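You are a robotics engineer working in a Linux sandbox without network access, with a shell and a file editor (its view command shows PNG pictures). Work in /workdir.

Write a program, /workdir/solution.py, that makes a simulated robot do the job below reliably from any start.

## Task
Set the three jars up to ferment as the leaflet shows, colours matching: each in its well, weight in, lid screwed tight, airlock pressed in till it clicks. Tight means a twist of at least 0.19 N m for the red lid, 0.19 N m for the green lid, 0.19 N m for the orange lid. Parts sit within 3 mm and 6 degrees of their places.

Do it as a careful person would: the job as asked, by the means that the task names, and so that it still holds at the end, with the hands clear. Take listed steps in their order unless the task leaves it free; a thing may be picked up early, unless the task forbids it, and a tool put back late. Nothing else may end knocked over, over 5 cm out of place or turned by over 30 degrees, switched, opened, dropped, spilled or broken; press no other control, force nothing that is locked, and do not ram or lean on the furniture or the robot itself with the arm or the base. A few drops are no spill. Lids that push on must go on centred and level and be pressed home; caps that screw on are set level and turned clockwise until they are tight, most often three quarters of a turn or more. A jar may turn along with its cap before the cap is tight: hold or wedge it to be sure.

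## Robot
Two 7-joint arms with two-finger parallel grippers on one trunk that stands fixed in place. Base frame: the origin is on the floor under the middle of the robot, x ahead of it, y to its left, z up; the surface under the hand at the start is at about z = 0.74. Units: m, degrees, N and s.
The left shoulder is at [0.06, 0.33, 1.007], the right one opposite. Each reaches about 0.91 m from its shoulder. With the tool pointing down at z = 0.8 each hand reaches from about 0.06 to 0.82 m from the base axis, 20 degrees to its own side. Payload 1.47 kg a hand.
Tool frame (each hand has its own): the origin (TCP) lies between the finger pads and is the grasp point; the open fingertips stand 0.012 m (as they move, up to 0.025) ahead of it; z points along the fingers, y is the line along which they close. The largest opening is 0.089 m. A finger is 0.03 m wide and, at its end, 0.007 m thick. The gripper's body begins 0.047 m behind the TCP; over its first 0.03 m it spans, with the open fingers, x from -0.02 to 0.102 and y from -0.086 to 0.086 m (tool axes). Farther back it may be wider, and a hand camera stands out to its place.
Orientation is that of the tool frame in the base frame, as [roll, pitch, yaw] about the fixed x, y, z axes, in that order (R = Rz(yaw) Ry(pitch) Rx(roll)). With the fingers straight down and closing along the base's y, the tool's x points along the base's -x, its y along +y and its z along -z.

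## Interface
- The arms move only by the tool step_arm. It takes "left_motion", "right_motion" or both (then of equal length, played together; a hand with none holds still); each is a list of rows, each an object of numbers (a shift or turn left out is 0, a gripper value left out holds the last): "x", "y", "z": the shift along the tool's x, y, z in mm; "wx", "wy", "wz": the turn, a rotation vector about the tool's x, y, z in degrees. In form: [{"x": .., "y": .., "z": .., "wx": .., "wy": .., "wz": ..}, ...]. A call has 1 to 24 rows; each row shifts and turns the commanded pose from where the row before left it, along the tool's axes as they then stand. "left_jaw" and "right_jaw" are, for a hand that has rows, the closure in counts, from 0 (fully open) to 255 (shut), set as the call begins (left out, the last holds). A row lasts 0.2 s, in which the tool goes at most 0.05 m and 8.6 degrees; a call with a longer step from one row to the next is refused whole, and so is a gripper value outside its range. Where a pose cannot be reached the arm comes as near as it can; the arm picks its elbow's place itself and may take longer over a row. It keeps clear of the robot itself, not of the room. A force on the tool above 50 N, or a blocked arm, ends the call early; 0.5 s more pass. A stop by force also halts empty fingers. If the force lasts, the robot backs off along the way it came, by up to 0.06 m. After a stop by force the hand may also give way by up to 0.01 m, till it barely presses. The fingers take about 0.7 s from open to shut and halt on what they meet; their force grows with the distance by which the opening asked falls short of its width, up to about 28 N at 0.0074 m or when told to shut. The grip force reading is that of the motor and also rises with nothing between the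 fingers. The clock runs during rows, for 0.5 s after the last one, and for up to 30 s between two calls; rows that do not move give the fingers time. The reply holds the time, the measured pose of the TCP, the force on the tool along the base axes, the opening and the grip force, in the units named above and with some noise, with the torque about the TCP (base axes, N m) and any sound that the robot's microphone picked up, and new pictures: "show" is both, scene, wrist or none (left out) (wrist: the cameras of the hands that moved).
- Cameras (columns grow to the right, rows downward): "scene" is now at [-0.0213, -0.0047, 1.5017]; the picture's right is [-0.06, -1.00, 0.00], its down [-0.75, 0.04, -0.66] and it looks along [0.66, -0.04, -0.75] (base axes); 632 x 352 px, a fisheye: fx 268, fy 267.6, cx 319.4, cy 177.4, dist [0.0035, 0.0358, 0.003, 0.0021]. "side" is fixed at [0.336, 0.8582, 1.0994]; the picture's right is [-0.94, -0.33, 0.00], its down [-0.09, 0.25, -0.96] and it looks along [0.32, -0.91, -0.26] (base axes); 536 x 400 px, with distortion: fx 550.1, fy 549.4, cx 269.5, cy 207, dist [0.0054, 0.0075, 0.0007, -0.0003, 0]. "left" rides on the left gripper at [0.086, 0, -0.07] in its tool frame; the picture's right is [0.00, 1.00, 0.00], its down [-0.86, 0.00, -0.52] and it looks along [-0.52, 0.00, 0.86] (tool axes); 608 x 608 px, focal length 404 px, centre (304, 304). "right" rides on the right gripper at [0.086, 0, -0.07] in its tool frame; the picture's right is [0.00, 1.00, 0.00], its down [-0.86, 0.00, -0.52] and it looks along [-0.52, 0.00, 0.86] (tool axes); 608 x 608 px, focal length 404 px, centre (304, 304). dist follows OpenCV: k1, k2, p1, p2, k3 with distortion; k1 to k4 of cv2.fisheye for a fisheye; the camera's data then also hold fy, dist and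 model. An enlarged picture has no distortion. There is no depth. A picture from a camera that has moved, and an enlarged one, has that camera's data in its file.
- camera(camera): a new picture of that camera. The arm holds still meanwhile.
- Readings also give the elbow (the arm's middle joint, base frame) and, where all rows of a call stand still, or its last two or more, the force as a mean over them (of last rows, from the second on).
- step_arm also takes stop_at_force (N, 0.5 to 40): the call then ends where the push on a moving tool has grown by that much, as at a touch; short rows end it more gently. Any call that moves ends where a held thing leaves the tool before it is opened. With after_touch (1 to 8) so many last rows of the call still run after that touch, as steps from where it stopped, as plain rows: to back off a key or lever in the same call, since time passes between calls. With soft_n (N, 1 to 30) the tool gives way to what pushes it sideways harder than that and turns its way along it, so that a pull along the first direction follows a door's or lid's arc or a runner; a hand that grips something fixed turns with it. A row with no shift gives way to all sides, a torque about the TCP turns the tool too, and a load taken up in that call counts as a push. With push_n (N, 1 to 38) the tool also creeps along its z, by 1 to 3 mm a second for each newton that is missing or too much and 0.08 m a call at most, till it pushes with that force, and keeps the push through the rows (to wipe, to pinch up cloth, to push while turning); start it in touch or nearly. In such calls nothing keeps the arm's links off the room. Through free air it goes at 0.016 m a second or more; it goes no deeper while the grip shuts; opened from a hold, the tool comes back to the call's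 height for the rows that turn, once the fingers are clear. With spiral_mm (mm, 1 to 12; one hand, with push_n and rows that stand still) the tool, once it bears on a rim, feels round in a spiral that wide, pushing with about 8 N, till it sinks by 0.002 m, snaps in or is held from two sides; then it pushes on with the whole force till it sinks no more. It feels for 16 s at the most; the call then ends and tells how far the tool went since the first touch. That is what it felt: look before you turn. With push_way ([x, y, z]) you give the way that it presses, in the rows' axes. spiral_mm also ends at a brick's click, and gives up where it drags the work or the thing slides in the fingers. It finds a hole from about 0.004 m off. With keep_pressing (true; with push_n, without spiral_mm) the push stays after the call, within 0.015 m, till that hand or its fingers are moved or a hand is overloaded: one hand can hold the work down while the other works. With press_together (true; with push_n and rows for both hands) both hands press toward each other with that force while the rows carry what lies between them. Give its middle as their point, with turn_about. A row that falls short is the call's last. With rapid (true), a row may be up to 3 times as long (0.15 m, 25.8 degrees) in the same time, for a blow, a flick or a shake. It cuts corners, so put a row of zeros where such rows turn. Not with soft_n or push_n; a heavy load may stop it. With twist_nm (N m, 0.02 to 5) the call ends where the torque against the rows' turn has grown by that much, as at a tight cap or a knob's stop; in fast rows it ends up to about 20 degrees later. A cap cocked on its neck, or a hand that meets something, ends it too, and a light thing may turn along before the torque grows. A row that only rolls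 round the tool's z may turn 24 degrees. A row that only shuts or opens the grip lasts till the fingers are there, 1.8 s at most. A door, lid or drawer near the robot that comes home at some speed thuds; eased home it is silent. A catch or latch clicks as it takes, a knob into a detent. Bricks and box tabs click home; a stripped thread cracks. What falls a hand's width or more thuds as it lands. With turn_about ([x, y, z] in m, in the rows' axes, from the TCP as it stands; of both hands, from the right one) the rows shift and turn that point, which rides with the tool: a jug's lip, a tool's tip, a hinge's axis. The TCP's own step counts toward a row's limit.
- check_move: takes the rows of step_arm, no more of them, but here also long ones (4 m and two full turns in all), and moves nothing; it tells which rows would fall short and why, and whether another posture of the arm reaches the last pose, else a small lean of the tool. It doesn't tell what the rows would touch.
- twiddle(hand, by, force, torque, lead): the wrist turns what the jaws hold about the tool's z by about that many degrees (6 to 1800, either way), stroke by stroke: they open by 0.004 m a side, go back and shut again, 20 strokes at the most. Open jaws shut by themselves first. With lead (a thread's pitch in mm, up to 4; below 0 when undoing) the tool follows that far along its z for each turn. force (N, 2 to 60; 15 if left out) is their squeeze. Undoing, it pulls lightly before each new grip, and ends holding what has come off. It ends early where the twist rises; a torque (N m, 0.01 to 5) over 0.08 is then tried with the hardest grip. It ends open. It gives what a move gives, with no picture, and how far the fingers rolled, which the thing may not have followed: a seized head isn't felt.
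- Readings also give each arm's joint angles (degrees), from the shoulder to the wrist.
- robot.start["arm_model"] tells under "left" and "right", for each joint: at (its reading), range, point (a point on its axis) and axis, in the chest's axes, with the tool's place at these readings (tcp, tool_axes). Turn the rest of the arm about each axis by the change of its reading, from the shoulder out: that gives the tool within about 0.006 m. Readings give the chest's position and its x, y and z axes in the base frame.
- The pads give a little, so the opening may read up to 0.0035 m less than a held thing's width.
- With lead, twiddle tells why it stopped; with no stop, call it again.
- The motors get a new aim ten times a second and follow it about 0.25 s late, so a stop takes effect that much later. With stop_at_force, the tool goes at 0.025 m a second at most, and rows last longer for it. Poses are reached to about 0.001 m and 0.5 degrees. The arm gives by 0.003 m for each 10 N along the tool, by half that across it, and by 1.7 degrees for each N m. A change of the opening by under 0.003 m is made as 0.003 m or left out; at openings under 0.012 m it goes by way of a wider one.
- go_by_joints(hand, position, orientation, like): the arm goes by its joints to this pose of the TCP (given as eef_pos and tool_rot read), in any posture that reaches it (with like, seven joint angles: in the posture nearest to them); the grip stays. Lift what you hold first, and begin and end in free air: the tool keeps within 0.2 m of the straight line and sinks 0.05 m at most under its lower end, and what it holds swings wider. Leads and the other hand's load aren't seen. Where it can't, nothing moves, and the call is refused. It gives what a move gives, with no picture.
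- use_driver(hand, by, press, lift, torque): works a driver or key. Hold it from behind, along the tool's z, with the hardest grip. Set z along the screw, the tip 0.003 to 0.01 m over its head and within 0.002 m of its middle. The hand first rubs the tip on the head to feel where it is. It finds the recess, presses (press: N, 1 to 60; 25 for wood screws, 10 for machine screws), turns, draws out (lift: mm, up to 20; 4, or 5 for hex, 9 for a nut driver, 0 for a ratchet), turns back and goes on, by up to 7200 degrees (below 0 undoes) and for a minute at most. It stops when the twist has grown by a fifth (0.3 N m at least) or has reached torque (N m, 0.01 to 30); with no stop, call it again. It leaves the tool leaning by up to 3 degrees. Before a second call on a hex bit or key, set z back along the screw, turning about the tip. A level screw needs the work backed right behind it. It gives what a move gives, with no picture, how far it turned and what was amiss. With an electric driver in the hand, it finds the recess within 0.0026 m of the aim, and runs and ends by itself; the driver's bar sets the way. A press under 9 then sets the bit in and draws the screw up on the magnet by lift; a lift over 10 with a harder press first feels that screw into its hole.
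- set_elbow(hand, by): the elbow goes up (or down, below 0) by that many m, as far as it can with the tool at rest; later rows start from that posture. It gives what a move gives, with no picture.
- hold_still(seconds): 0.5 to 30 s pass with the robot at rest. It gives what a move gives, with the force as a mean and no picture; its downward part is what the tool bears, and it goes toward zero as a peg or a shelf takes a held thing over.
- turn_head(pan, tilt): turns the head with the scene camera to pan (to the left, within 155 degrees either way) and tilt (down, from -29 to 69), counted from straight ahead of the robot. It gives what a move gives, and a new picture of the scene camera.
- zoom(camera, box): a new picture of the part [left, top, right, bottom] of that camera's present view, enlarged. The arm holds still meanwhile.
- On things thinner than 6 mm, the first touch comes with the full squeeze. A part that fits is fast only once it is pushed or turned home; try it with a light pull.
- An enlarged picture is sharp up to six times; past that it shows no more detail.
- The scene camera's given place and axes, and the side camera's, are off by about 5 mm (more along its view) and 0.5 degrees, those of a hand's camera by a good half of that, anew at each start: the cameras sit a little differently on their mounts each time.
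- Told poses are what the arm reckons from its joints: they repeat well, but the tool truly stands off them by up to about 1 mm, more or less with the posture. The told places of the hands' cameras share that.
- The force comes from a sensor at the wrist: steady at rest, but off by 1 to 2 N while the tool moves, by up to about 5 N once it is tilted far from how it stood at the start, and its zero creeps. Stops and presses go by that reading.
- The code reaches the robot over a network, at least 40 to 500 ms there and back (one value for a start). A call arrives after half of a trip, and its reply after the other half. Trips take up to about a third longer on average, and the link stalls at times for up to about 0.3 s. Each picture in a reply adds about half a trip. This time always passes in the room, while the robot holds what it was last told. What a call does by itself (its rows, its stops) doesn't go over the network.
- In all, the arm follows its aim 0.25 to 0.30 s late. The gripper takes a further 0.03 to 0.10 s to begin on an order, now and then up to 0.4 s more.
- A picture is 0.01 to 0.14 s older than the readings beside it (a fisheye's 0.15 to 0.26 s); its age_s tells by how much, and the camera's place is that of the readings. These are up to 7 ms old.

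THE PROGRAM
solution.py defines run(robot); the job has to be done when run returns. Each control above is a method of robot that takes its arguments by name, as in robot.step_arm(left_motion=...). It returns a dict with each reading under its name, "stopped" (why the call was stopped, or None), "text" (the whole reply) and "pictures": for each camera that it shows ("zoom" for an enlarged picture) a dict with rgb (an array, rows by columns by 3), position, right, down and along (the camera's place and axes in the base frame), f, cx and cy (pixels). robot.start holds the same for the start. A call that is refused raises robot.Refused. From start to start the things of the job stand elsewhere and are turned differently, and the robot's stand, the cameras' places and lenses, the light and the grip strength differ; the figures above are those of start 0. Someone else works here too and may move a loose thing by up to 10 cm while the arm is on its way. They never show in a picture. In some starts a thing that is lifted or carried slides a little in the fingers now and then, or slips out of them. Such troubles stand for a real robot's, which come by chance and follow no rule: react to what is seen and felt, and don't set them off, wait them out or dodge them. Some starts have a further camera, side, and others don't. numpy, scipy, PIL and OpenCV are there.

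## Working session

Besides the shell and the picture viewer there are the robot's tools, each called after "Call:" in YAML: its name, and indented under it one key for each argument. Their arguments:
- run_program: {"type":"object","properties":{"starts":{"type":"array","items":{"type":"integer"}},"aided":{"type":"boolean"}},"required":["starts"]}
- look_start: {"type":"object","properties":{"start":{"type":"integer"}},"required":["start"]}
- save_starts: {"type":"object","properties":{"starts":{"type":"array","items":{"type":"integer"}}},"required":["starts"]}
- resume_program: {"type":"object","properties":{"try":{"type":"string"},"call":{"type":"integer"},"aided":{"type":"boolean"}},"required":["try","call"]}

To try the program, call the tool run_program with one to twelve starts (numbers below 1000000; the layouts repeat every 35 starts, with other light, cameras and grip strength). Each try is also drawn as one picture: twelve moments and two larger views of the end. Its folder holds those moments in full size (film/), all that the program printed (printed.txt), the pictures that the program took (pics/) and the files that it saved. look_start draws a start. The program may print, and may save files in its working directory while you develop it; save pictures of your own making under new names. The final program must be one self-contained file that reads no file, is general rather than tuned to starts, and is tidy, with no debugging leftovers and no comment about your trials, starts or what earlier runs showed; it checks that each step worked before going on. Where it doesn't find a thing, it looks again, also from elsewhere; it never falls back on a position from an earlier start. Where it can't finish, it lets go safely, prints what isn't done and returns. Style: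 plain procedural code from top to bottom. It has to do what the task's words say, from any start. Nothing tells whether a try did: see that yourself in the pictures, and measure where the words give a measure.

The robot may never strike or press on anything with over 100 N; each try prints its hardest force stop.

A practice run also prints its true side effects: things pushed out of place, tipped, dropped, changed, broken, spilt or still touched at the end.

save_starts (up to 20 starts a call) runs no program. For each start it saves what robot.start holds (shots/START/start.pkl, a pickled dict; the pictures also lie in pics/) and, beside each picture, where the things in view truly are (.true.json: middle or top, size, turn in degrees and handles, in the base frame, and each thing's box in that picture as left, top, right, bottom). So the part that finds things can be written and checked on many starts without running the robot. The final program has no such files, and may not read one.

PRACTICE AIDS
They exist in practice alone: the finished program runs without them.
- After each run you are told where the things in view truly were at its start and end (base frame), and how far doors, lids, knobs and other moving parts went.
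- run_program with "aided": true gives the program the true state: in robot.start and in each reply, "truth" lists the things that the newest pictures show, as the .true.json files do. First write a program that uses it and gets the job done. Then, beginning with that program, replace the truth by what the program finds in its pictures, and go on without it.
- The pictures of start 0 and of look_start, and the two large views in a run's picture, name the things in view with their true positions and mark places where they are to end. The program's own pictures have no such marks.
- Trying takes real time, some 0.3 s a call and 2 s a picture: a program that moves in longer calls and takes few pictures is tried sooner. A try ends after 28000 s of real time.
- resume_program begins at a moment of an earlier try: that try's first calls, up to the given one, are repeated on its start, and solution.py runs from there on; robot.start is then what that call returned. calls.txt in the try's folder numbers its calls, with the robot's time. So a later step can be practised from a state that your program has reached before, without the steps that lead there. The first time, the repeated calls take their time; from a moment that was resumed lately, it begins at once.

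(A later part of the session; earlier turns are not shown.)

View /workdir/dev/m.png

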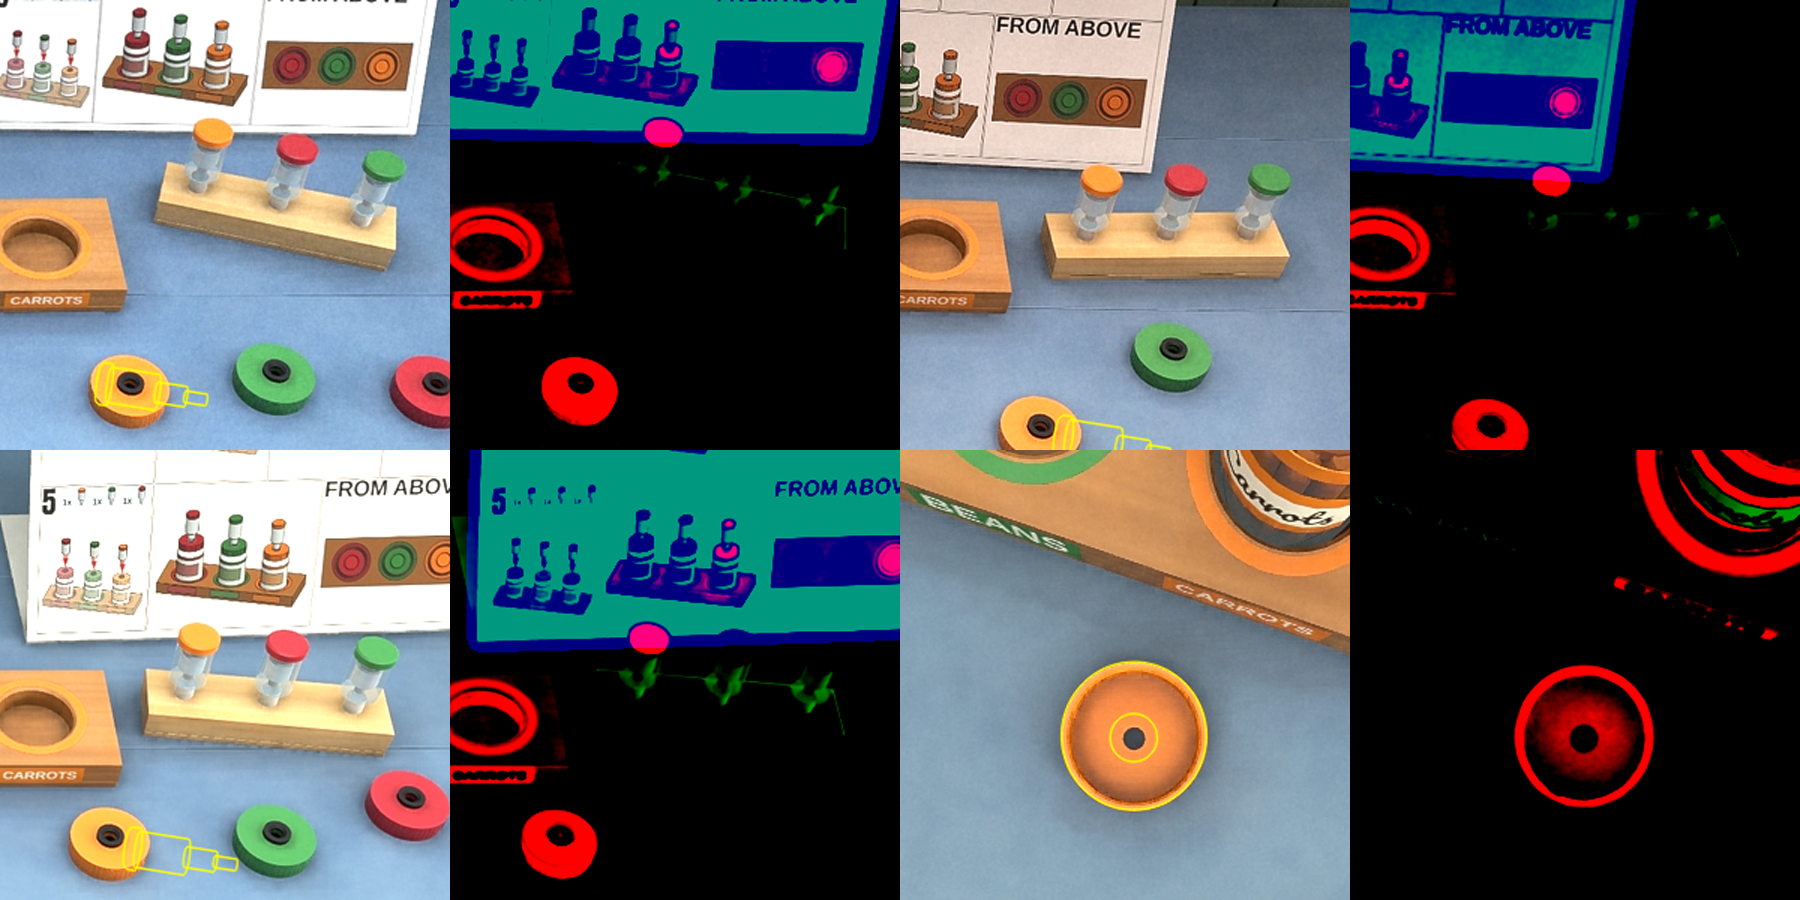

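```bash
cd /workdir; ls; ls dev; cat dev/p1_motion.py
```

```text
__pycache__
dev
log.txt
pics
runs
shots
solution.py
start0
base.py
cal.pkl
col2.py
colors.py
data.py
dims.py
e1.py
e2.py
e3.py
e4.py
e5.py
e6.py
e7.py
e8.py
e9.py
kin.py
lay.py
logger.py
m.png
mont.py
off.py
p1_motion.py
p2_vision.py
pic.py
prof.py
short.py
slides.py
stats.py
t1.py
t10.py
t11.py
t12.py
t13.py
t14.py
t15.py
t2.py
t3.py
t4.py
t5.py
t6.py
t7.py
t8.py
t9.py
v0.py
v1.py
woff.py
"""Sets three jars up to ferment: jars into their wells, then weights, lids and airlocks."""
import math

import cv2
import numpy as np
from scipy.optimize import least_squares
from scipy.spatial.transform import Rotation

COLOURS = ("red", "green", "orange")
UP = np.array([0.0, 0.0, 1.0])
TCP = np.zeros(3)

# The robot. A hand's attitude is its heading (where its camera side points) and its lean from
# straight down toward that heading, so the fingers always close along a level line.
SIDE = {"left": 1.0, "right": -1.0}
SHOULDER = {"left": np.array([0.06, 0.33, 1.007]), "right": np.array([0.06, -0.33, 1.007])}
FULL_GAP = 0.089

# Heights above the table and sizes of the parts, in m.
TABLE = 0.74
BOARD_TOP, WELL_FLOOR, WELL_PITCH = 0.028, 0.008, 0.105
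JAR_HEIGHT, JAR_RADIUS, VEG_TOP = 0.108, 0.0315, 0.070
WEIGHT_HEIGHT, KNOB_WIDTH = 0.022, 0.014
LID_SKIRT, LID_HEIGHT, LID_RADIUS = 0.016, 0.020, 0.030
AIRLOCK_HEIGHT, AIRLOCK_FOOT = 0.083, 0.012
RIM = TABLE + WELL_FLOOR + JAR_HEIGHT

state = {}


class Trouble(Exception):
    """A step did not go as it should."""


def at(point, z):
    return np.array([point[0], point[1], z], float)


def apart(a, b):
    return math.hypot(a[0] - b[0], a[1] - b[1])


def way(degrees):
    return np.array([math.cos(math.radians(degrees)), math.sin(math.radians(degrees)), 0.0])


def wrap(degrees):
    return (degrees + 180.0) % 360.0 - 180.0


# ---------------------------------------------------------------------------------------- moving

def call(name, **given):
    reply = getattr(state["robot"], name)(**given)
    if "left_eef_pos" in reply:
        state["reading"] = reply
    return reply


def reading(hand, name):
    return np.array(state["reading"][f"{hand}_{name}"], float)


def measured(hand):
    return reading(hand, "eef_pos"), Rotation.from_euler("xyz", reading(hand, "tool_rot"), degrees=True).as_matrix()


def attitude(heading, lean):
    return Rotation.from_euler("xyz", [180.0, -lean, heading], degrees=True).as_matrix()


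def bearing(hand, point):
    """The heading that points from the shoulder to the point."""
    return math.degrees(math.atan2(point[1] - SHOULDER[hand][1], point[0] - SHOULDER[hand][0]))


def in_reach(hand, tcp, heading, lean, limit=0.630):
    """Whether the wrist stays this near the shoulder."""
    z = attitude(heading, lean)[:, 2]
    to_shoulder = SHOULDER[hand] - (tcp - 0.247 * z)
    along = to_shoulder @ z
    return math.hypot(along, np.linalg.norm(to_shoulder - along * z) - 0.076) <= limit


def least_lean(hand, tcp, off_heading=0.0, limit=0.630):
    for lean in range(60):
        if in_reach(hand, tcp, bearing(hand, tcp) + off_heading, lean, limit):
            return float(lean)
    raise Trouble("it is out of reach")


def fingertip(gap):
    """The middle between the fingertips in the tool frame: they advance as they close."""
    return np.array([0.0, 0.0, math.sqrt(0.055 ** 2 - (0.0355 - (FULL_GAP - gap) / 2) ** 2) - 0.030])


def place_of(hand, point=TCP):
    """Where a point of the tool frame is commanded to be."""
    aim = state[hand]
    return aim["position"] + aim["axes"] @ point


def follow_reading(hand, share):
    """Draws the record of the commanded pose toward the measured one."""
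    aim = state[hand]
    position, axes = measured(hand)
    shift = position - aim["position"]
    turn = Rotation.from_matrix(axes @ aim["axes"].T).as_rotvec()
    aim["position"] = aim["position"] + shift * (1.0 if np.linalg.norm(shift) > 0.0016 else share)
    turn = turn * (1.0 if np.linalg.norm(turn) > 0.012 else share)
    aim["axes"] = Rotation.from_rotvec(turn).as_matrix() @ aim["axes"]


def move(hand, goal, heading=None, lean=None, point=TCP, step=0.04, turn=7.0, gap=None, free=True, **options):
    """Takes a point of the tool frame straight to the goal. A free move has to arrive; any other may be stopped."""
    aim = state[hand]
    start, heading0, lean0 = place_of(hand, point), aim["heading"], aim["lean"]
    heading = heading0 if heading is None else heading
    lean = lean0 if lean is None else lean
    swing = math.hypot(heading - heading0, lean - lean0)
    length = np.linalg.norm(goal - start) + math.radians(swing) * np.linalg.norm(point)
    count = max(1, math.ceil(length / step), math.ceil(swing / turn))
    if gap is not None:
        options[f"{hand}_jaw"] = int(round(255 * (1 - gap / FULL_GAP)))

    def pose_at(share):
        h, l = heading0 + share * (heading - heading0), lean0 + share * (lean - lean0)
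        axes = attitude(h, l)
        return {"position": start + share * (goal - start) - axes @ point, "axes": axes, "heading": h, "lean": l}

    for first in range(0, count, 24):
        last, rows = min(first + 24, count), []
        for k in range(first, last):
            pose = pose_at((k + 1) / count)
            shift = aim["axes"].T @ (pose["position"] - aim["position"]) * 1000
            roll = Rotation.from_matrix(aim["axes"].T @ pose["axes"]).as_rotvec(degrees=True)
            rows.append(dict(zip(("x", "y", "z", "wx", "wy", "wz"), map(float, [*shift, *roll]))))
            aim = pose
        reply = call("step_arm", **{f"{hand}_motion": rows}, **options)
        position, axes = measured(hand)

        def miss(pose):
            off = Rotation.from_matrix(axes @ pose["axes"].T).magnitude()
            return np.linalg.norm(position - pose["position"]) + 0.1 * off

        short = miss(aim) > 0.008
        if reply["stopped"] or (short and free):
            aim = min((pose_at(s) for s in np.linspace(first / count, last / count, 200)), key=miss)
        state[hand] = aim
        if "now the measured one" in (reply["stopped"] or ""):
            follow_reading(hand, 1.0)
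        elif free:
            follow_reading(hand, 0.2)
        if "left the tool" in (reply["stopped"] or ""):
            raise Trouble("it slipped out of the fingers")
        if free and (reply["stopped"] or short):
            raise Trouble(f"the {hand} arm did not get through: {reply['stopped'] or 'out of reach'}")
        if reply["stopped"]:
            break
    return reply


def lower(hand, z, point, force, step=0.005, **options):
    """Lowers a point of the tool to a height, or until it meets something; gives the height reached."""
    move(hand, at(place_of(hand, point), z), point=point, step=step, free=False, stop_at_force=force, **options)
    return place_of(hand, point)[2]


def lift(hand, z, point=TCP, step=0.03, **options):
    return move(hand, at(place_of(hand, point), z), point=point, step=step, **options)


def set_gap(hand, gap, **options):
    """Sets the fingers and gives the opening that they reach."""
    jaw = {f"{hand}_motion": [{"z": 0.0}] * 3, f"{hand}_jaw": int(round(255 * (1 - gap / FULL_GAP)))}
    call("step_arm", **jaw, **options)
    return float(reading(hand, "finger_gap"))


def swing_to(hand, position, heading, lean):
    """Goes by the joints into the plain elbow-up posture."""
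    like = [-SIDE[hand] * bearing(hand, position), 0.0, 0.0, 110.0, 0.0, 70.0, 0.0]
    reply = call("go_by_joints", hand=hand, position=[float(v) for v in position],
                 orientation=[180.0, -float(lean), float(heading)], like=like)
    state[hand] = {"position": np.array(position, float), "axes": attitude(heading, lean), "heading": heading, "lean": lean}
    follow_reading(hand, 0.0)
    if reply["stopped"]:
        raise Trouble(f"the {hand} arm did not get through: {reply['stopped']}")


def travel(hand, goal, heading, lean, height, point=TCP, **options):
    """Up to a clear height, across, and down to the goal."""
    if place_of(hand, point)[2] < height - 0.003:
        lift(hand, height, point)
    move(hand, at(goal, max(height, goal[2])), heading, lean, point, **options)
    if goal[2] < height - 0.003:
        move(hand, goal, point=point)


def parking(hand):
    return np.array([0.42, 0.60 * SIDE[hand], 1.0])


def park(hand):
    if np.linalg.norm(place_of(hand) - parking(hand)) > 0.02:
        travel(hand, parking(hand), bearing(hand, parking(hand)), 0.0, min(place_of(hand)[2] + 0.04, 0.97), step=0.045)
```

```bash
cd /workdir; cat dev/p2_vision.py
```

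```text
# ---------------------------------------------------------------------------------------- seeing

# A thing is a dict of kind, colour, foot and axis. Its shape is a list of convex turned parts:
# (radius, height above the foot) pairs, and the look of that part, with {} for the thing's colour.
RING = [(0.0429, 0.0)], "{}"
BAND = [(0.032, 0.074), (0.032, 0.081)], "{} jar"
GLASS = [(0.0309, 0.005), (0.0309, 0.087), (0.0266, 0.108)], "grey"
DISC = [(0.0194, 0.0), (0.02055, 0.0012), (0.02055, 0.0088), (0.0194, 0.010)], "glass"
SKIRT = [(0.03025, 0.0), (0.03025, 0.0158)], "{}"
GROMMET = [(0.0104, 0.016), (0.0104, 0.020)], "dark"
CAP = [(0.0165, 0.075), (0.0165, 0.081), (0.0145, 0.083)], "{}"
SHAPE = {
    "well": [RING, ([(0.036, 0.0002)], None)],
    "jar": [([(0.026, 0.004), (0.026, 0.068)], "{} jar"), BAND],
    "mouth": [GLASS, ([(0.024, 0.070)], None)],
    "weight": [DISC, ([(0.007, 0.010), (0.007, 0.022)], "glass")],
    "lid": [SKIRT, GROMMET],
    "airlock": [CAP, ([(0.014, 0.038), (0.014, 0.075)], "white"), ([(0.008, 0.016), (0.008, 0.038)], "white"),
                ([(0.0045, 0.0), (0.0045, 0.016)], "white")],
}
EDGES = {"well": [RING], "jar": [BAND], "mouth": [GLASS], "weight": [DISC], "lid": [SKIRT, GROMMET], "airlock": [CAP]}
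OUTLINE_POINTS = 90
# The tilts at which a thing comes to rest, each with the height of its foot above the table.
RESTS = {
    "well": [(0, BOARD_TOP)],
    "jar": [(0, 0.0), (90, JAR_RADIUS)],
    "weight": [(0, 0.0), (90, 0.021), (139, 0.021), (180, 0.022)],
    "lid": [(0, 0.0), (90, LID_RADIUS), (180, 0.020)],
    "airlock": [(0, AIRLOCK_FOOT), (88, 0.014)],
}


def ramp(values, low, high):
    return np.clip((values - low) / (high - low), 0.0, 1.0)


def develop(taken, camera):
    """Adds to a picture how much each pixel has of each look, judged against the colour of the table."""
    picture = {key: np.array(taken[key], float) for key in ("position", "right", "down", "along", "f", "cx", "cy")}
    smooth = cv2.GaussianBlur(taken["rgb"].astype(np.float32), (0, 0), 0.8)
    if camera not in state["table"]:
        lit = smooth[smooth[..., 1] > 0.6 * np.median(smooth[..., 1])]
        blue = np.log((lit[:, 2] + 6) / (lit[:, 0] + 6))
        state["table"][camera] = np.median(lit[abs(blue - np.percentile(blue, 80)) < 0.12], 0)
    r, g, b = np.moveaxis(np.log((smooth + 6) / (state["table"][camera] + 6)), -1, 0)
    light, warm, yellow = g, r - g, g - b
    picture["hue"] = smooth / state["table"][camera] @ np.array([[0, 1, 0], [0.3, -1, 1], [0, 0, -1]], np.float32)
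    picture["shows"] = {
        "red": ramp(warm - yellow, 0.35, 0.75),
        "green": ramp(yellow - 1.5 * warm, 0.4, 0.8),
        "orange": ramp(np.minimum(1.2 * warm, yellow), 0.62, 0.8),
        "red jar": ramp(warm - yellow, 0.05, 0.25),
        "green jar": ramp(yellow, 0.18, 0.3) * ramp(yellow - warm, 0.02, 0.12) * ramp(warm, 0.37, 0.27),
        "orange jar": ramp(np.minimum(warm, 1.6 * yellow), 0.35, 0.65),
        "glass": ramp(yellow - warm, 0.04, 0.10) * ramp(yellow, 0.38, 0.28) * ramp(light, -0.65, -0.4),
        "grey": ramp(light, -0.1, -0.35) * ramp(warm, 0.5, 0.35) * ramp(yellow, 0.45, 0.3),
        "white": ramp(light, 0.0, 0.2) * ramp(warm, 0.03, 0.08) * ramp(warm + yellow, 0.75, 0.55),
        "dark": ramp(np.maximum(r, g), -0.15, -0.6),
    }
    return picture


def remounted(picture, mount):
    """The picture with its camera shifted and turned, in the camera's own axes."""
    axes = np.stack([picture["right"], picture["down"], picture["along"]], 1)
    right, down, along = (axes @ Rotation.from_rotvec(mount[3:]).as_matrix()).T
    return dict(picture, position=picture["position"] + axes @ mount[:3], right=right, down=down, along=along)


def project(picture, points):
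    ray = points - picture["position"]
    flat = np.stack([ray @ picture["right"], ray @ picture["down"]], -1) / np.maximum(ray @ picture["along"], 0.02)[..., None]
    return flat * picture["f"] + [picture["cx"], picture["cy"]]


def in_view(picture, pixels, margin):
    return ((pixels > margin) & (pixels < np.array(picture["hue"].shape[1::-1]) - margin)).all(-1)


def sample(image, pixels):
    return cv2.remap(image, (pixels - 0.5).astype(np.float32), None, cv2.INTER_LINEAR)


def across(axis):
    """Two unit vectors square to the axis and to each other."""
    first = np.cross(axis, [0.6, 0.8, 0.01] if abs(axis[2]) > 0.5 else UP)
    first /= np.linalg.norm(first)
    return np.array([first, np.cross(axis, first)])


def surface(thing, profile, count=72):
    angles = np.arange(count) * 2 * np.pi / count
    outward = np.stack([np.cos(angles), np.sin(angles)], 1) @ across(thing["axis"])
    return np.concatenate([thing["foot"] + height * thing["axis"] + radius * outward for radius, height in profile])


def middle(thing):
    """The middle of a thing's main part."""
    return thing["foot"] + thing["axis"] * np.mean([height for _, height in SHAPE[thing["kind"]][0][0]])


def upright(thing):
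    return thing["axis"][2] > math.cos(math.radians(5))


def hull(thing):
    return np.concatenate([surface(thing, profile, 24) for profile, _ in SHAPE[thing["kind"]]])


def likeness(picture, thing, shifts):
    """How well the picture shows the thing, from 0 to 1, at each of these shifts of its place."""
    centre = project(picture, middle(thing))
    spots = project(picture, middle(thing) + shifts)
    if not in_view(picture, spots, -40).any():
        return np.zeros(len(shifts))
    pieces = []
    for part in SHAPE[thing["kind"]]:
        points, look = surface(thing, part[0], 24), part[1] and part[1].format(thing["colour"])
        staves = [points[[k, (k + 1) % 24, 24 + k, 24 + (k + 1) % 24]] for k in range(24)] if part is BAND else [points]
        pieces += [(points.mean(0) @ (picture["position"] - middle(thing)), project(picture, stave) - centre, look) for stave in staves]
    looks = list(dict.fromkeys([None] + [look for _, _, look in pieces]))
    size = max(np.abs(corners).max() for _, corners, _ in pieces)
    scale = min(1.0, 40 / size)
    border = int(size * scale / 6) + 2
    half = int(size * scale) + border + 1
    drawing = np.zeros((2 * half + 1, 2 * half + 1), np.uint8)
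    for _, corners, look in sorted(pieces, key=lambda piece: piece[0]):
        cv2.fillConvexPoly(drawing, cv2.convexHull(np.round((corners * scale + half) * 16).astype(np.int32)), looks.index(look), shift=4)
    spots = np.clip(spots, -200, 850) * scale
    corner = spots.min(0) - half - 1
    window = np.array([[scale, 0, scale / 2 - corner[0]], [0, scale, scale / 2 - corner[1]]])
    extent = tuple(int(v) for v in spots.max(0) - corner + half + 3)
    answers = []
    for number, look in enumerate(looks):
        inside = (drawing == number).astype(np.float32)
        if look and inside.sum() > 0.04 * np.count_nonzero(drawing):
            around = cv2.dilate(inside, cv2.getStructuringElement(cv2.MORPH_ELLIPSE, (2 * border + 1,) * 2)) - inside
            seen = cv2.warpAffine(picture["shows"][look], window, extent)
            answers.append(cv2.matchTemplate(seen, inside / inside.sum() - around / around.sum(), cv2.TM_CCORR))
    return sample(np.mean(answers[:1] + answers, 0), (spots - corner - half + 0.5)[:, None])[:, 0]


def grid(half, step, axes=np.eye(3)[:2]):
    line = np.arange(-round(half / step), round(half / step) + 1) * step
    return np.stack(np.meshgrid(*[line] * len(axes)), -1).reshape(-1, len(axes)) @ axes


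def search(pictures, poses, shifts):
    """The pose, with one of the shifts, that the pictures show best. It comes with its score."""
    best = None
    for pose in poses:
        scores = np.mean([likeness(picture, pose, shifts) for picture in pictures], 0) * (1.0 if upright(pose) else 0.85)
        if best is None or scores.max() > best["score"]:
            best = dict(pose, foot=pose["foot"] + shifts[scores.argmax()], score=float(scores.max()))
    return best


def posed(thing, place, axis):
    """The thing with the middle of its main part at this place."""
    thing = dict(thing, axis=axis)
    return dict(thing, foot=thing["foot"] + place - middle(thing))


def seen_at(picture, pixel, z):
    """The point at this height that a pixel shows."""
    ray = picture["along"] + (pixel - [picture["cx"], picture["cy"]]) / picture["f"] @ [picture["right"], picture["down"]]
    return picture["position"] + ray * (z - picture["position"][2]) / ray[2]


def resting_poses(thing, picture, pixel, rests, floor=TABLE, step=20):
    """The thing in each of these rests and in every direction, at this spot of the picture."""
    poses = []
    for tilt, height in rests:
        for heading in range(0, 360, step) if tilt % 180 else [0]:
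            axis = UP * math.cos(math.radians(tilt)) + way(heading) * math.sin(math.radians(tilt))
            z = middle(dict(thing, foot=UP * (floor + height), axis=axis))[2]
            poses.append(posed(thing, seen_at(picture, pixel, z), axis))
    return poses


def on_table(point):
    return 0.33 < point[0] < 0.97 and abs(point[1]) < 0.66


def pixels_per_metre(picture):
    return picture["f"] / (picture["position"][2] - TABLE)


def papers(picture):
    """The outlines of the large white patches."""
    outlines = cv2.findContours((picture["shows"]["white"] > 0.5).astype(np.uint8), cv2.RETR_EXTERNAL, cv2.CHAIN_APPROX_NONE)[0]
    return [outline for outline in outlines if cv2.contourArea(outline) > (0.07 * pixels_per_metre(picture)) ** 2]


def covered(picture, outlines, margin):
    """A mask of the outlines' hulls, widened by so many m on the table."""
    mask = np.zeros(picture["hue"].shape[:2], np.float32)
    for outline in outlines:
        corners = cv2.convexHull(outline.astype(np.int32))
        cv2.fillConvexPoly(mask, corners, 1.0)
        cv2.polylines(mask, [corners], True, 1.0, 1 + int(2 * margin * pixels_per_metre(picture)))
    return mask


def sightings(picture, thing, others):
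    """The places where the picture shows something like the thing, other than known things and the leaflet's drawings."""
    known = covered(picture, [project(picture, hull(other)) for other in others], 0.0)
    paper = covered(picture, papers(picture), 0.006)
    reach, rests, found = int(0.02 * pixels_per_metre(picture)), RESTS[thing["kind"]], []
    crowd = cv2.GaussianBlur(picture["shows"][SHAPE[thing["kind"]][0][1].format(thing["colour"])] * (1 - known), (0, 0), reach / 2)
    peaks = (crowd > 0.06) & (crowd >= cv2.dilate(crowd, np.ones((2 * reach + 1,) * 2, np.uint8)))
    for pixel in cv2.connectedComponentsWithStats(peaks.astype(np.uint8))[3][1:]:
        poses = resting_poses(thing, picture, pixel, rests)
        if not on_table(poses[0]["foot"]):
            continue
        pose = search([picture], poses, grid(0.048 if thing["kind"] == "well" else 0.03, 0.002))
        if pose["score"] > 0.25:
            pose = search([picture], resting_poses(thing, picture, project(picture, middle(pose)), rests), grid(0.012, 0.001))
            spots = project(picture, np.array([[middle(pose), at(pose["foot"], TABLE + 0.01)]]))
            if pose["score"] > 0.35 and sample(known, spots)[0, 0] + sample(paper, spots)[0, 1] < 0.5:
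                found.append(pose)
    return found


def find_edges(picture, thing, part, reach):
    """Pairs points of a part's outline with the edges that lie within so many pixels across it."""
    points = surface(thing, part[0])
    hull = cv2.convexHull(project(picture, points).astype(np.float32), returnPoints=False)[:, 0]
    loop = points[np.append(hull, hull[0])]
    run = np.append(0, np.cumsum(np.linalg.norm(np.diff(project(picture, loop), axis=0), axis=1)))
    points = np.stack([np.interp(np.arange(OUTLINE_POINTS) * run[-1] / OUTLINE_POINTS, run, column) for column in loop.T], 1)
    pixels = project(picture, points)
    normals = (np.roll(pixels, -1, 0) - np.roll(pixels, 1, 0)) @ [[0, -1], [1, 0]]
    normals /= np.linalg.norm(normals, axis=1, keepdims=True)
    steps = np.arange(-reach - 3, reach + 3.1, 0.5)
    lines = pixels[:, None] + steps[:, None] * normals[:, None]
    hues, own = sample(picture["hue"], lines), sample(picture["shows"][part[1].format(thing["colour"])], lines)
    change = np.linalg.norm(hues[:, 7:-3] - hues[:, 3:-7], axis=2)
    ends = own[:, :-10] - own[:, 10:]
    rows = np.arange(OUTLINE_POINTS)
    best = 1 + (change * (0.1 + np.maximum(ends, 0)))[:, 1:-1].argmax(1)
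    for _ in range(2):
        best = np.clip(best + np.argmax([change[rows, best + k] for k in (-1, 0, 1)], 0) - 1, 1, change.shape[1] - 2)
    before, peak, after = (change[rows, best + k] for k in (-1, 0, 1))
    fine = 0.5 * (before - after) / np.minimum(before + after - 2 * peak, -1e-6)
    edges = pixels + (steps[best + 5] + 0.5 * np.clip(fine, -1, 1))[:, None] * normals
    clear = in_view(picture, pixels, reach + 4) & (peak > 0.025) & (peak >= np.maximum(before, after)) & (ends[rows, best] > 0.15)
    return points[clear], normals[clear], edges[clear]


def fit(pictures, thing, turns=(), reaches=(10, 5, 2)):
    """Shifts and turns the thing till its outline lies on the pictures' edges. Support is the share of it that does."""
    turns = 30 * np.reshape(turns, (-1, 3))
    for reach in reaches:
        pairs = [(picture, *find_edges(picture, thing, part, reach)) for picture in pictures for part in EDGES[thing["kind"]]]
        if sum(len(points) for _, points, _, _ in pairs) < 12:
            return dict(thing, support=0.0)
        centre = middle(thing)

        def misses(change):
            return np.concatenate([
                ((project(picture, points + change[:3] + np.cross(change[3:] @ turns, points - centre)) - edges) * normals).sum(1)
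                for picture, points, normals, edges in pairs])

        solved = least_squares(misses, np.zeros(3 + len(turns)), loss="cauchy", f_scale=reach / 6, x_scale=0.001)
        thing = posed(thing, centre + solved.x[:3], Rotation.from_rotvec(solved.x[3:] @ turns).apply(thing["axis"]))
    return dict(thing, support=np.count_nonzero(abs(solved.fun) < 0.8) / OUTLINE_POINTS / len(pairs))


def afloat(thing):
    """How far the thing's lowest point is from a surface that could bear it."""
    floors = np.array([0.0, BOARD_TOP, {"jar": WELL_FLOOR, "airlock": AIRLOCK_FOOT}.get(thing["kind"], 0.0)])
    solid = surface(thing, [(JAR_RADIUS, 0.0), (JAR_RADIUS, 0.087)]) if thing["kind"] == "jar" else hull(thing)
    return np.abs(solid[:, 2].min() - TABLE - floors).min()


def study(pictures, thing):
    """Works out from two views how a thing lies that is not plainly upright."""
    pixel, found = project(pictures[0], middle(thing)), []
    for floor in (TABLE, TABLE + BOARD_TOP):
        for rest in RESTS[thing["kind"]]:
            pose = search(pictures, resting_poses(thing, pictures[0], pixel, [rest], floor, 10), grid(0.012, 0.001))
            found.append((pose["score"], pose))
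            for turns, doubt in (((), 0.0), (across(pose["axis"]), 0.04)):
                fitted = search(pictures, [fit(pictures, pose, turns, (12, 8, 5, 2))], np.zeros((1, 3)))
                found.append((fitted["score"] + 0.3 * fitted["support"] - doubt - 20 * max(afloat(fitted) - 0.003, 0), fitted))
    return max(found, key=lambda pair: pair[0])[1]
```

```bash
cd /workdir/dev; cat off.py; echo ------; cat t8.py; echo ------; cat logger.py; echo -----; cat v0.py; echo ----; cat short.py
```

```text
import sys,time,collections,pickle,os; sys.path.insert(0,'/workdir/dev')
for f in ('p1_motion','p2_vision'): exec(open(f'/workdir/dev/{f}.py').read())
from data import load,sheet,tr,tool,JN,RUNS
np.set_printoptions(precision=4,suppress=True,linewidth=200)
R12=['012_start1','012_start2','012_start4','012_start7']
CAL=pickle.load(open('/workdir/dev/cal.pkl','rb'))
def T(kind,c=None,foot=np.zeros(3),axis=UP): return dict(kind=kind,colour=c,foot=np.array(foot,float),axis=axis)
def tname(kind,c): return {'jar':JN.get(c),'weight':'glass weight'}.get(kind) or f'{c} {kind}'
def truth(p,kind,c,near=None):
    if kind=='well':
        b=tr(p,'jar board'); return b and T(kind,c,at(np.array(b['centre'])+way(b['yaw'])*0.105*(COLOURS.index(c)-1),0.768))
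    o=tr(p,tname(kind,c),near)
    return o and dict(T(kind,c,at(o['centre'],o['foot_top_z'][0])),tilt=o['tilt'],centre=np.array(o['centre']),yaw=o['yaw'])
def opened(r):
    P=load(r); state['table']={}
    for h in('scene','left','right'): develop(next(p for p in P if p['hand']==h)['pic'],h)
    return P
def dev(r,p):
    pic=develop(p['pic'],p['hand'])
    if p['hand']!='scene': pic=remounted(pic,CAL[r,p['hand']])
    pic['rgb']=p['pic']['rgb']; return pic
def draw(pic,things,gain=1.3,parts=None):
    im=cv2.convertScaleAbs(pic['rgb'],alpha=gain)
    for t in things:
        for prof,_ in parts or SHAPE[t['kind']]:
            h=cv2.convexHull(np.round((project(pic,surface(t,prof))-0.5)*16).astype(np.int32)); cv2.polylines(im,[h],True,(255,255,0),1,cv2.LINE_AA,4)
    return im
------
from off import *
tags=sys.argv[1].split(',')
S=collections.defaultdict(list); t0=time.time()
for r in RUNS[:4]+RUNS[6:7]+RUNS[9:]+R12:
    P=opened(r); pics=[dev(r,p) for p in P if p['tag'] in tags]; p0=dict(truth=[t for p in P[:3] for t in p['truth']] or P[3]['truth'])
    # truth of the start from the shots
    import json,glob
    s=r.split('start')[1]; J=json.load(open(f'/workdir/shots/{s}/pics/000_scene.true.json')); J=J if isinstance(J,list) else J.get('things',J)
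    for f in glob.glob(f'/workdir/shots/{s}/pics/*.true.json'):
        k=json.load(open(f)); J=J+(k if isinstance(k,list) else k['things'])
    p0=dict(truth=J)
    for kind in RESTS:
        for c in (COLOURS if kind!='weight' else [None]):
            F=sorted([f for pic in pics for f in sightings(pic,T(kind,c),[])],key=lambda f:-f['score'])
            good=[];bad=[]
            for f in F:
                t=truth(p0,kind,c,f['foot'])
                (good if t and apart(middle(f),t['foot'])<0.03 else bad).append((f,t))
            if not good: print(r,kind,c,'MISSING'); continue
            f,t=good[0]
            if f['axis'][2]<0.9: print(r,kind,c,'posture',f['axis'])
            S[kind,c].append([f['score'],bad[0][0]['score'] if bad else 0,*(f['foot']-t['foot'])*1000])
            if bad and bad[0][0]['score']>f['score']-0.1: print(r,kind,c,'close',round(f['score'],2),round(bad[0][0]['score'],2),bad[0][0]['foot'],bad[0][0]['axis'])
print(time.time()-t0)
for k,v in S.items():
    v=np.array(v); print(k,'score %.2f..%.2f false max %.2f'%(v[:,0].min(),v[:,0].max(),v[:,1].max()),'err',v[:,2:].mean(0).round(1),np.abs(v[:,2:]).max(0).round(1))
------


# ---- development only
import pickle, os
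np.set_printoptions(precision=4,suppress=True,linewidth=200)
LOGF=open('log.txt','w'); PICS=[]
def log(*a): print(*a,file=LOGF,flush=True)
class Proxy:
    def __init__(s,r): s.r=r; s.start=r.start; s.Refused=r.Refused; s.n=0; s.truth=r.start.get('truth')
    def __getattr__(s,name):
        def f(**kw):
            s.n+=1
            try: r=getattr(s.r,name)(**kw)
            except Exception as e: log(s.n,name,'REFUSED',e); raise
            if r.get('truth'): s.truth=r['truth']
            h=kw.get('hand') or ('left' if 'left_motion' in kw else 'right' if 'right_motion' in kw else None)
            ex=[l[:260].replace("the commanded pose now lies on the row's line, as far along as the tool got",'') for l in r['text'].split('\n') if not l.startswith(('left_','right_','chest','head','t:','stops so far')) and 'joints allow' not in l and 'times; it has' not in l]
            j=lambda v:' '.join(map(str,v))
            if h and h+'_eef_pos' in r: log(s.n,r['t'],h[0],j(r[h+'_eef_pos']),'|',j(r[h+'_tool_rot']),'F',j(r[h+'_contact_force']),'T',j(r[h+'_wrist_torque']),'g',r[h+'_finger_gap'],'q',j(int(x) for x in r[h+'_joint angles']),*ex)
            elif name!='camera': log(s.n,name,*ex)
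            return r
        return f
def true(name,near=None):
    c=[t for t in state['robot'].truth if t['name']==name]
    if near is not None: c.sort(key=lambda t:apart(t['centre'],near))
    return c[0]
def logtruth(*names):
    for t in state['robot'].truth:
        if any(n in t['name'] for n in names): log('   TRUE',t['name'],t['centre'],t['yaw'],t['tilt'],t['foot_top_z'])
-----
import sys; sys.path.insert(0,'/workdir/dev')
exec(open('/workdir/dev/p1_motion.py').read())
from data import *

def project(picture, points):
    ray = points - picture["position"]
    flat = np.stack([ray @ picture["right"], ray @ picture["down"]], -1) / (ray @ picture["along"])[..., None]
    return flat * picture["f"] + [picture["cx"], picture["cy"]]

def sample(image, pixels):
    grid = (pixels - 0.5).astype(np.float32)
    return cv2.remap(image, grid, None, cv2.INTER_LINEAR, borderMode=cv2.BORDER_REPLICATE)

def in_view(picture, pixels, margin=3):
    return ((pixels > margin) & (pixels < np.array(picture["rgb"].shape[1::-1]) - margin)).all(-1)

def ramp(values, low, high):
    return np.clip((values - low) / (high - low), 0.0, 1.0)

def develop(picture):
    picture["smooth"] = cv2.GaussianBlur(picture["rgb"].astype(np.float32), (0, 0), 0.8)
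    r, g, b = np.moveaxis(np.log(picture["smooth"] + 6), -1, 0)
    tone = np.dstack([g, r - g, g - b])
    table = (tone[..., 0] > 3.8) & (tone[..., 1] < -0.03) & (tone[..., 2] < -0.04)
    light, warm, yellow = np.moveaxis(tone - np.median(tone[table], 0), -1, 0)
    picture["shows"] = {
        "red": ramp(warm - yellow, 0.35, 0.75),
        "green": ramp(yellow - 1.5 * warm, 0.4, 0.8),
        "orange": ramp(np.minimum(1.2 * warm, yellow), 0.62, 0.8),
        "red jar": ramp(warm - yellow, 0.05, 0.25),
        "green jar": ramp(np.minimum(yellow - 1.5 * warm, yellow - 0.1), 0.1, 0.3),
        "orange jar": ramp(np.minimum(warm, 1.6 * yellow), 0.35, 0.65),
        "glass": ramp(yellow - warm, 0.04, 0.10) * ramp(yellow, 0.38, 0.28) * ramp(light, -0.65, -0.4),
        "grey": ramp(light, -0.1, -0.35) * ramp(warm, 0.5, 0.35) * ramp(yellow, 0.45, 0.3),
        "dark": ramp(light, -0.3, -0.8) * ramp(warm, 0.8, 0.55) * ramp(yellow, 0.55, 0.35),
    }
    picture['tone']=(light,warm,yellow); picture['hue']=(picture['smooth']/np.median(picture['smooth'][table],0))@np.array([[0,1,0],[0.3,-1,1],[0,0,-1]],np.float32)
    return picture

def circle(foot, axis, radius, height, count=72):
    across = np.cross(axis, [0.6, 0.8, 0.01]); across /= np.linalg.norm(across)
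    angles = np.arange(count)[:, None] * 2 * np.pi / count
    outward = np.cos(angles) * across + np.sin(angles) * np.cross(axis, across)
    return foot + height * axis + radius * outward, outward

def find_edges(picture, foot, axis, rim, reach):
    radius, height, inside, facing = rim
    points, outward = circle(foot, axis, radius, height)
    pixels = project(picture, points)
    normals = (np.roll(pixels, 1, 0) - np.roll(pixels, -1, 0)) @ [[0, -1], [1, 0]]
    normals /= np.linalg.norm(normals, axis=1, keepdims=True)
    normals *= np.sign(((project(picture, points + 0.001 * outward) - pixels) * normals).sum(1))[:, None]
    steps = np.arange(-reach - 1.5, reach + 1.6, 0.5)
    lines = pixels[:, None] + steps[:, None] * normals[:, None]
    colours = sample(picture["smooth"], lines)
    change = np.linalg.norm(colours[:, 4:] - colours[:, :-4], axis=2) / (colours.mean((1, 2))[:, None] + 20)
    own = sample(picture["shows"][inside], lines[:, 2:-2] - 2.5 * normals[:, None])
    best = 1 + (change * (0.15 + own))[:, 1:-1].argmax(1)
    rows=np.arange(len(best))
    for _ in range(2):
        best=np.clip(best+(change[rows,best+1]>change[rows,best])-1*(change[rows,best-1]>change[rows,best]),1,change.shape[1]-2)
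    before, peak, after = (change[rows, best + k] for k in (-1, 0, 1))
    fine = 0.5 * (before - after) / np.minimum(before + after - 2 * peak, -1e-6)
    found = pixels + (steps[best + 2] + 0.5 * np.clip(fine, -1, 1))[:, None] * normals
    sight = picture["position"] - points
    visible = in_view(picture, pixels, reach + 2) & (facing * (outward * sight).sum(1) >= 0)
    clear = visible & (peak > 0.08) & (peak >= np.maximum(before, after)) & (own[rows, best] > 0.25)
    return found, normals, visible, clear

def fit(picture, foot, axis, rims, free, reaches=(6,3,2)):
    """free: list of 3-vectors for shifts; 'r' free radius"""
    free=np.array(free); p=np.zeros(len(free))
    for reach in reaches:
        found, normals, visible, clear = map(np.concatenate, zip(*(find_edges(picture, foot + p@free, axis, rim, reach) for rim in rims)))
        base=np.concatenate([circle(foot, axis, *rim[:2])[0] for rim in rims])
        if clear.sum()<10: return foot,0,9
        def misses(p): return ((project(picture, base + p@free) - found) * normals).sum(1)[clear]
        p = least_squares(misses, p, loss="cauchy", f_scale=reach/6, x_scale=0.001).x
    m=misses(p); inl=np.abs(m)<0.7
    picture['_dbg']=(found[clear],inl)
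    return foot+p@free, inl.sum()/visible.sum(), m[inl].std()

def likeness(picture, places, inside, inner, outer):
    def mean(circles):
        offsets=np.concatenate([circle(np.zeros(3),UP,r,h,12)[0] for r,h in circles])
        px=project(picture,places[:,None]+offsets)
        return (sample(picture['shows'][inside],px)*in_view(picture,px,0)).mean(1)
    return mean(inner)-mean(outer)
def grid(c,half,step):
    g=np.arange(-half,half+1e-9,step); return c+np.stack([*np.meshgrid(g,g),0*np.add.outer(g,g)],-1).reshape(-1,3)
XYZ=np.eye(3); XY=XYZ[:2]
def corrected(pic,m):
    A=np.stack([pic['right'],pic['down'],pic['along']],1); B=A@Rotation.from_rotvec(m[3:6]).as_matrix()
    return dict(pic,position=pic['position']+A@m[:3],right=B[:,0],down=B[:,1],along=B[:,2],f=pic['f']*(1+(m[6] if len(m)>6 else 0)))
def calibrate(P,hand,verbose=False,ff=False):
    obs=[]
    for p in P:
        if p['tag']!='spin' or p['hand']!=hand: continue
        pic=develop(p['pic']); b=tr(P[0],'jar board')
        for k,c in enumerate(COLOURS):
            g=at(np.array(b['centre'])+way(b['yaw'])*0.105*(k-1),0.768)
            if not in_view(pic,project(pic,circle(g,UP,0.0435,0)[0])).mean()>0.7: continue
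            G=grid(g,0.012,0.001); s=likeness(pic,G,c,[(0.040,0)],[(0.032,0),(0.048,0)])
            f,sup,sd=fit(pic,G[s.argmax()],UP,[(0.0435,0,c,0)],XYZ)
            if verbose: print('  ',c,round(s.max(),2),((f-g)*1000).round(1),round(sup,2),round(sd,2))
            if sup>0.55: obs.append((pic,k,project(pic,f),np.linalg.norm(f-pic['position'])))
    def res(v):
        m=np.r_[v[:6],v[9:]]; return np.concatenate([project(corrected(pic,m),at(v[6:8],0.768)+way(v[8])*0.105*(k-1))-uv for pic,k,uv,d in obs])
    s=least_squares(res,np.r_[np.zeros(6),b['centre'][:2],b['yaw'],[0]*ff],x_scale=[.001]*3+[.005]*3+[.001,.001,1]+[.01]*ff,loss='soft_l1',f_scale=0.5)
    v=s.x; m=np.r_[v[:6],v[9:]]
    sc=np.mean([np.linalg.norm(at(v[6:8],0.768)+way(v[8])*0.105*(k-1)-corrected(pic,m)['position'])/d for pic,k,uv,d in obs])
    sd=np.sqrt(np.diag(np.linalg.inv(s.jac.T@s.jac)))*0.3
    return m,dict(n=len(obs),rms=s.fun.std(),board=(v[6:8]-b['centre'][:2])*1000,yaw=v[8]-b['yaw'],r=0.0435*sc,sd=sd)
if __name__=='__main__':
    for r in RUNS:
        P=load(r)
        for h in('right','left'):
            m,i=calibrate(P,h,verbose=r==RUNS[0] and h=='right')
            print(r,h[0],(m[:3]*1000).round(1),np.degrees(m[3:6]).round(2),'n',i['n'],'rms %.2f'%i['rms'],i['board'].round(1),'%.1f'%i['yaw'],'r %.5f'%i['r'])
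    print(i['sd'][:3]*1000,np.degrees(i['sd'][3:6]))
----
import sys,re
f,a=sys.argv[1],sys.argv[2]; n=int(sys.argv[3]) if len(sys.argv)>3 else 60; skip=sys.argv[4] if len(sys.argv)>4 else 'XXXX'
L=open(f'/workdir/runs/{f}/log.txt').read().split('\n'); i=next(k for k,l in enumerate(L) if a in l)
for l in L[i:i+n]:
    if re.search(skip,l): continue
    l=re.sub(r' q( -?\d+){7}','',l); l=re.sub(r'^(\d+) [\d.]+ ',r'\1 ',l); l=re.sub(r'(?<![0-9])0\.','.',l).replace('   TRUE','  T').replace(' (right hand)','').replace(' (left hand)','')
    print(l[:170])
```

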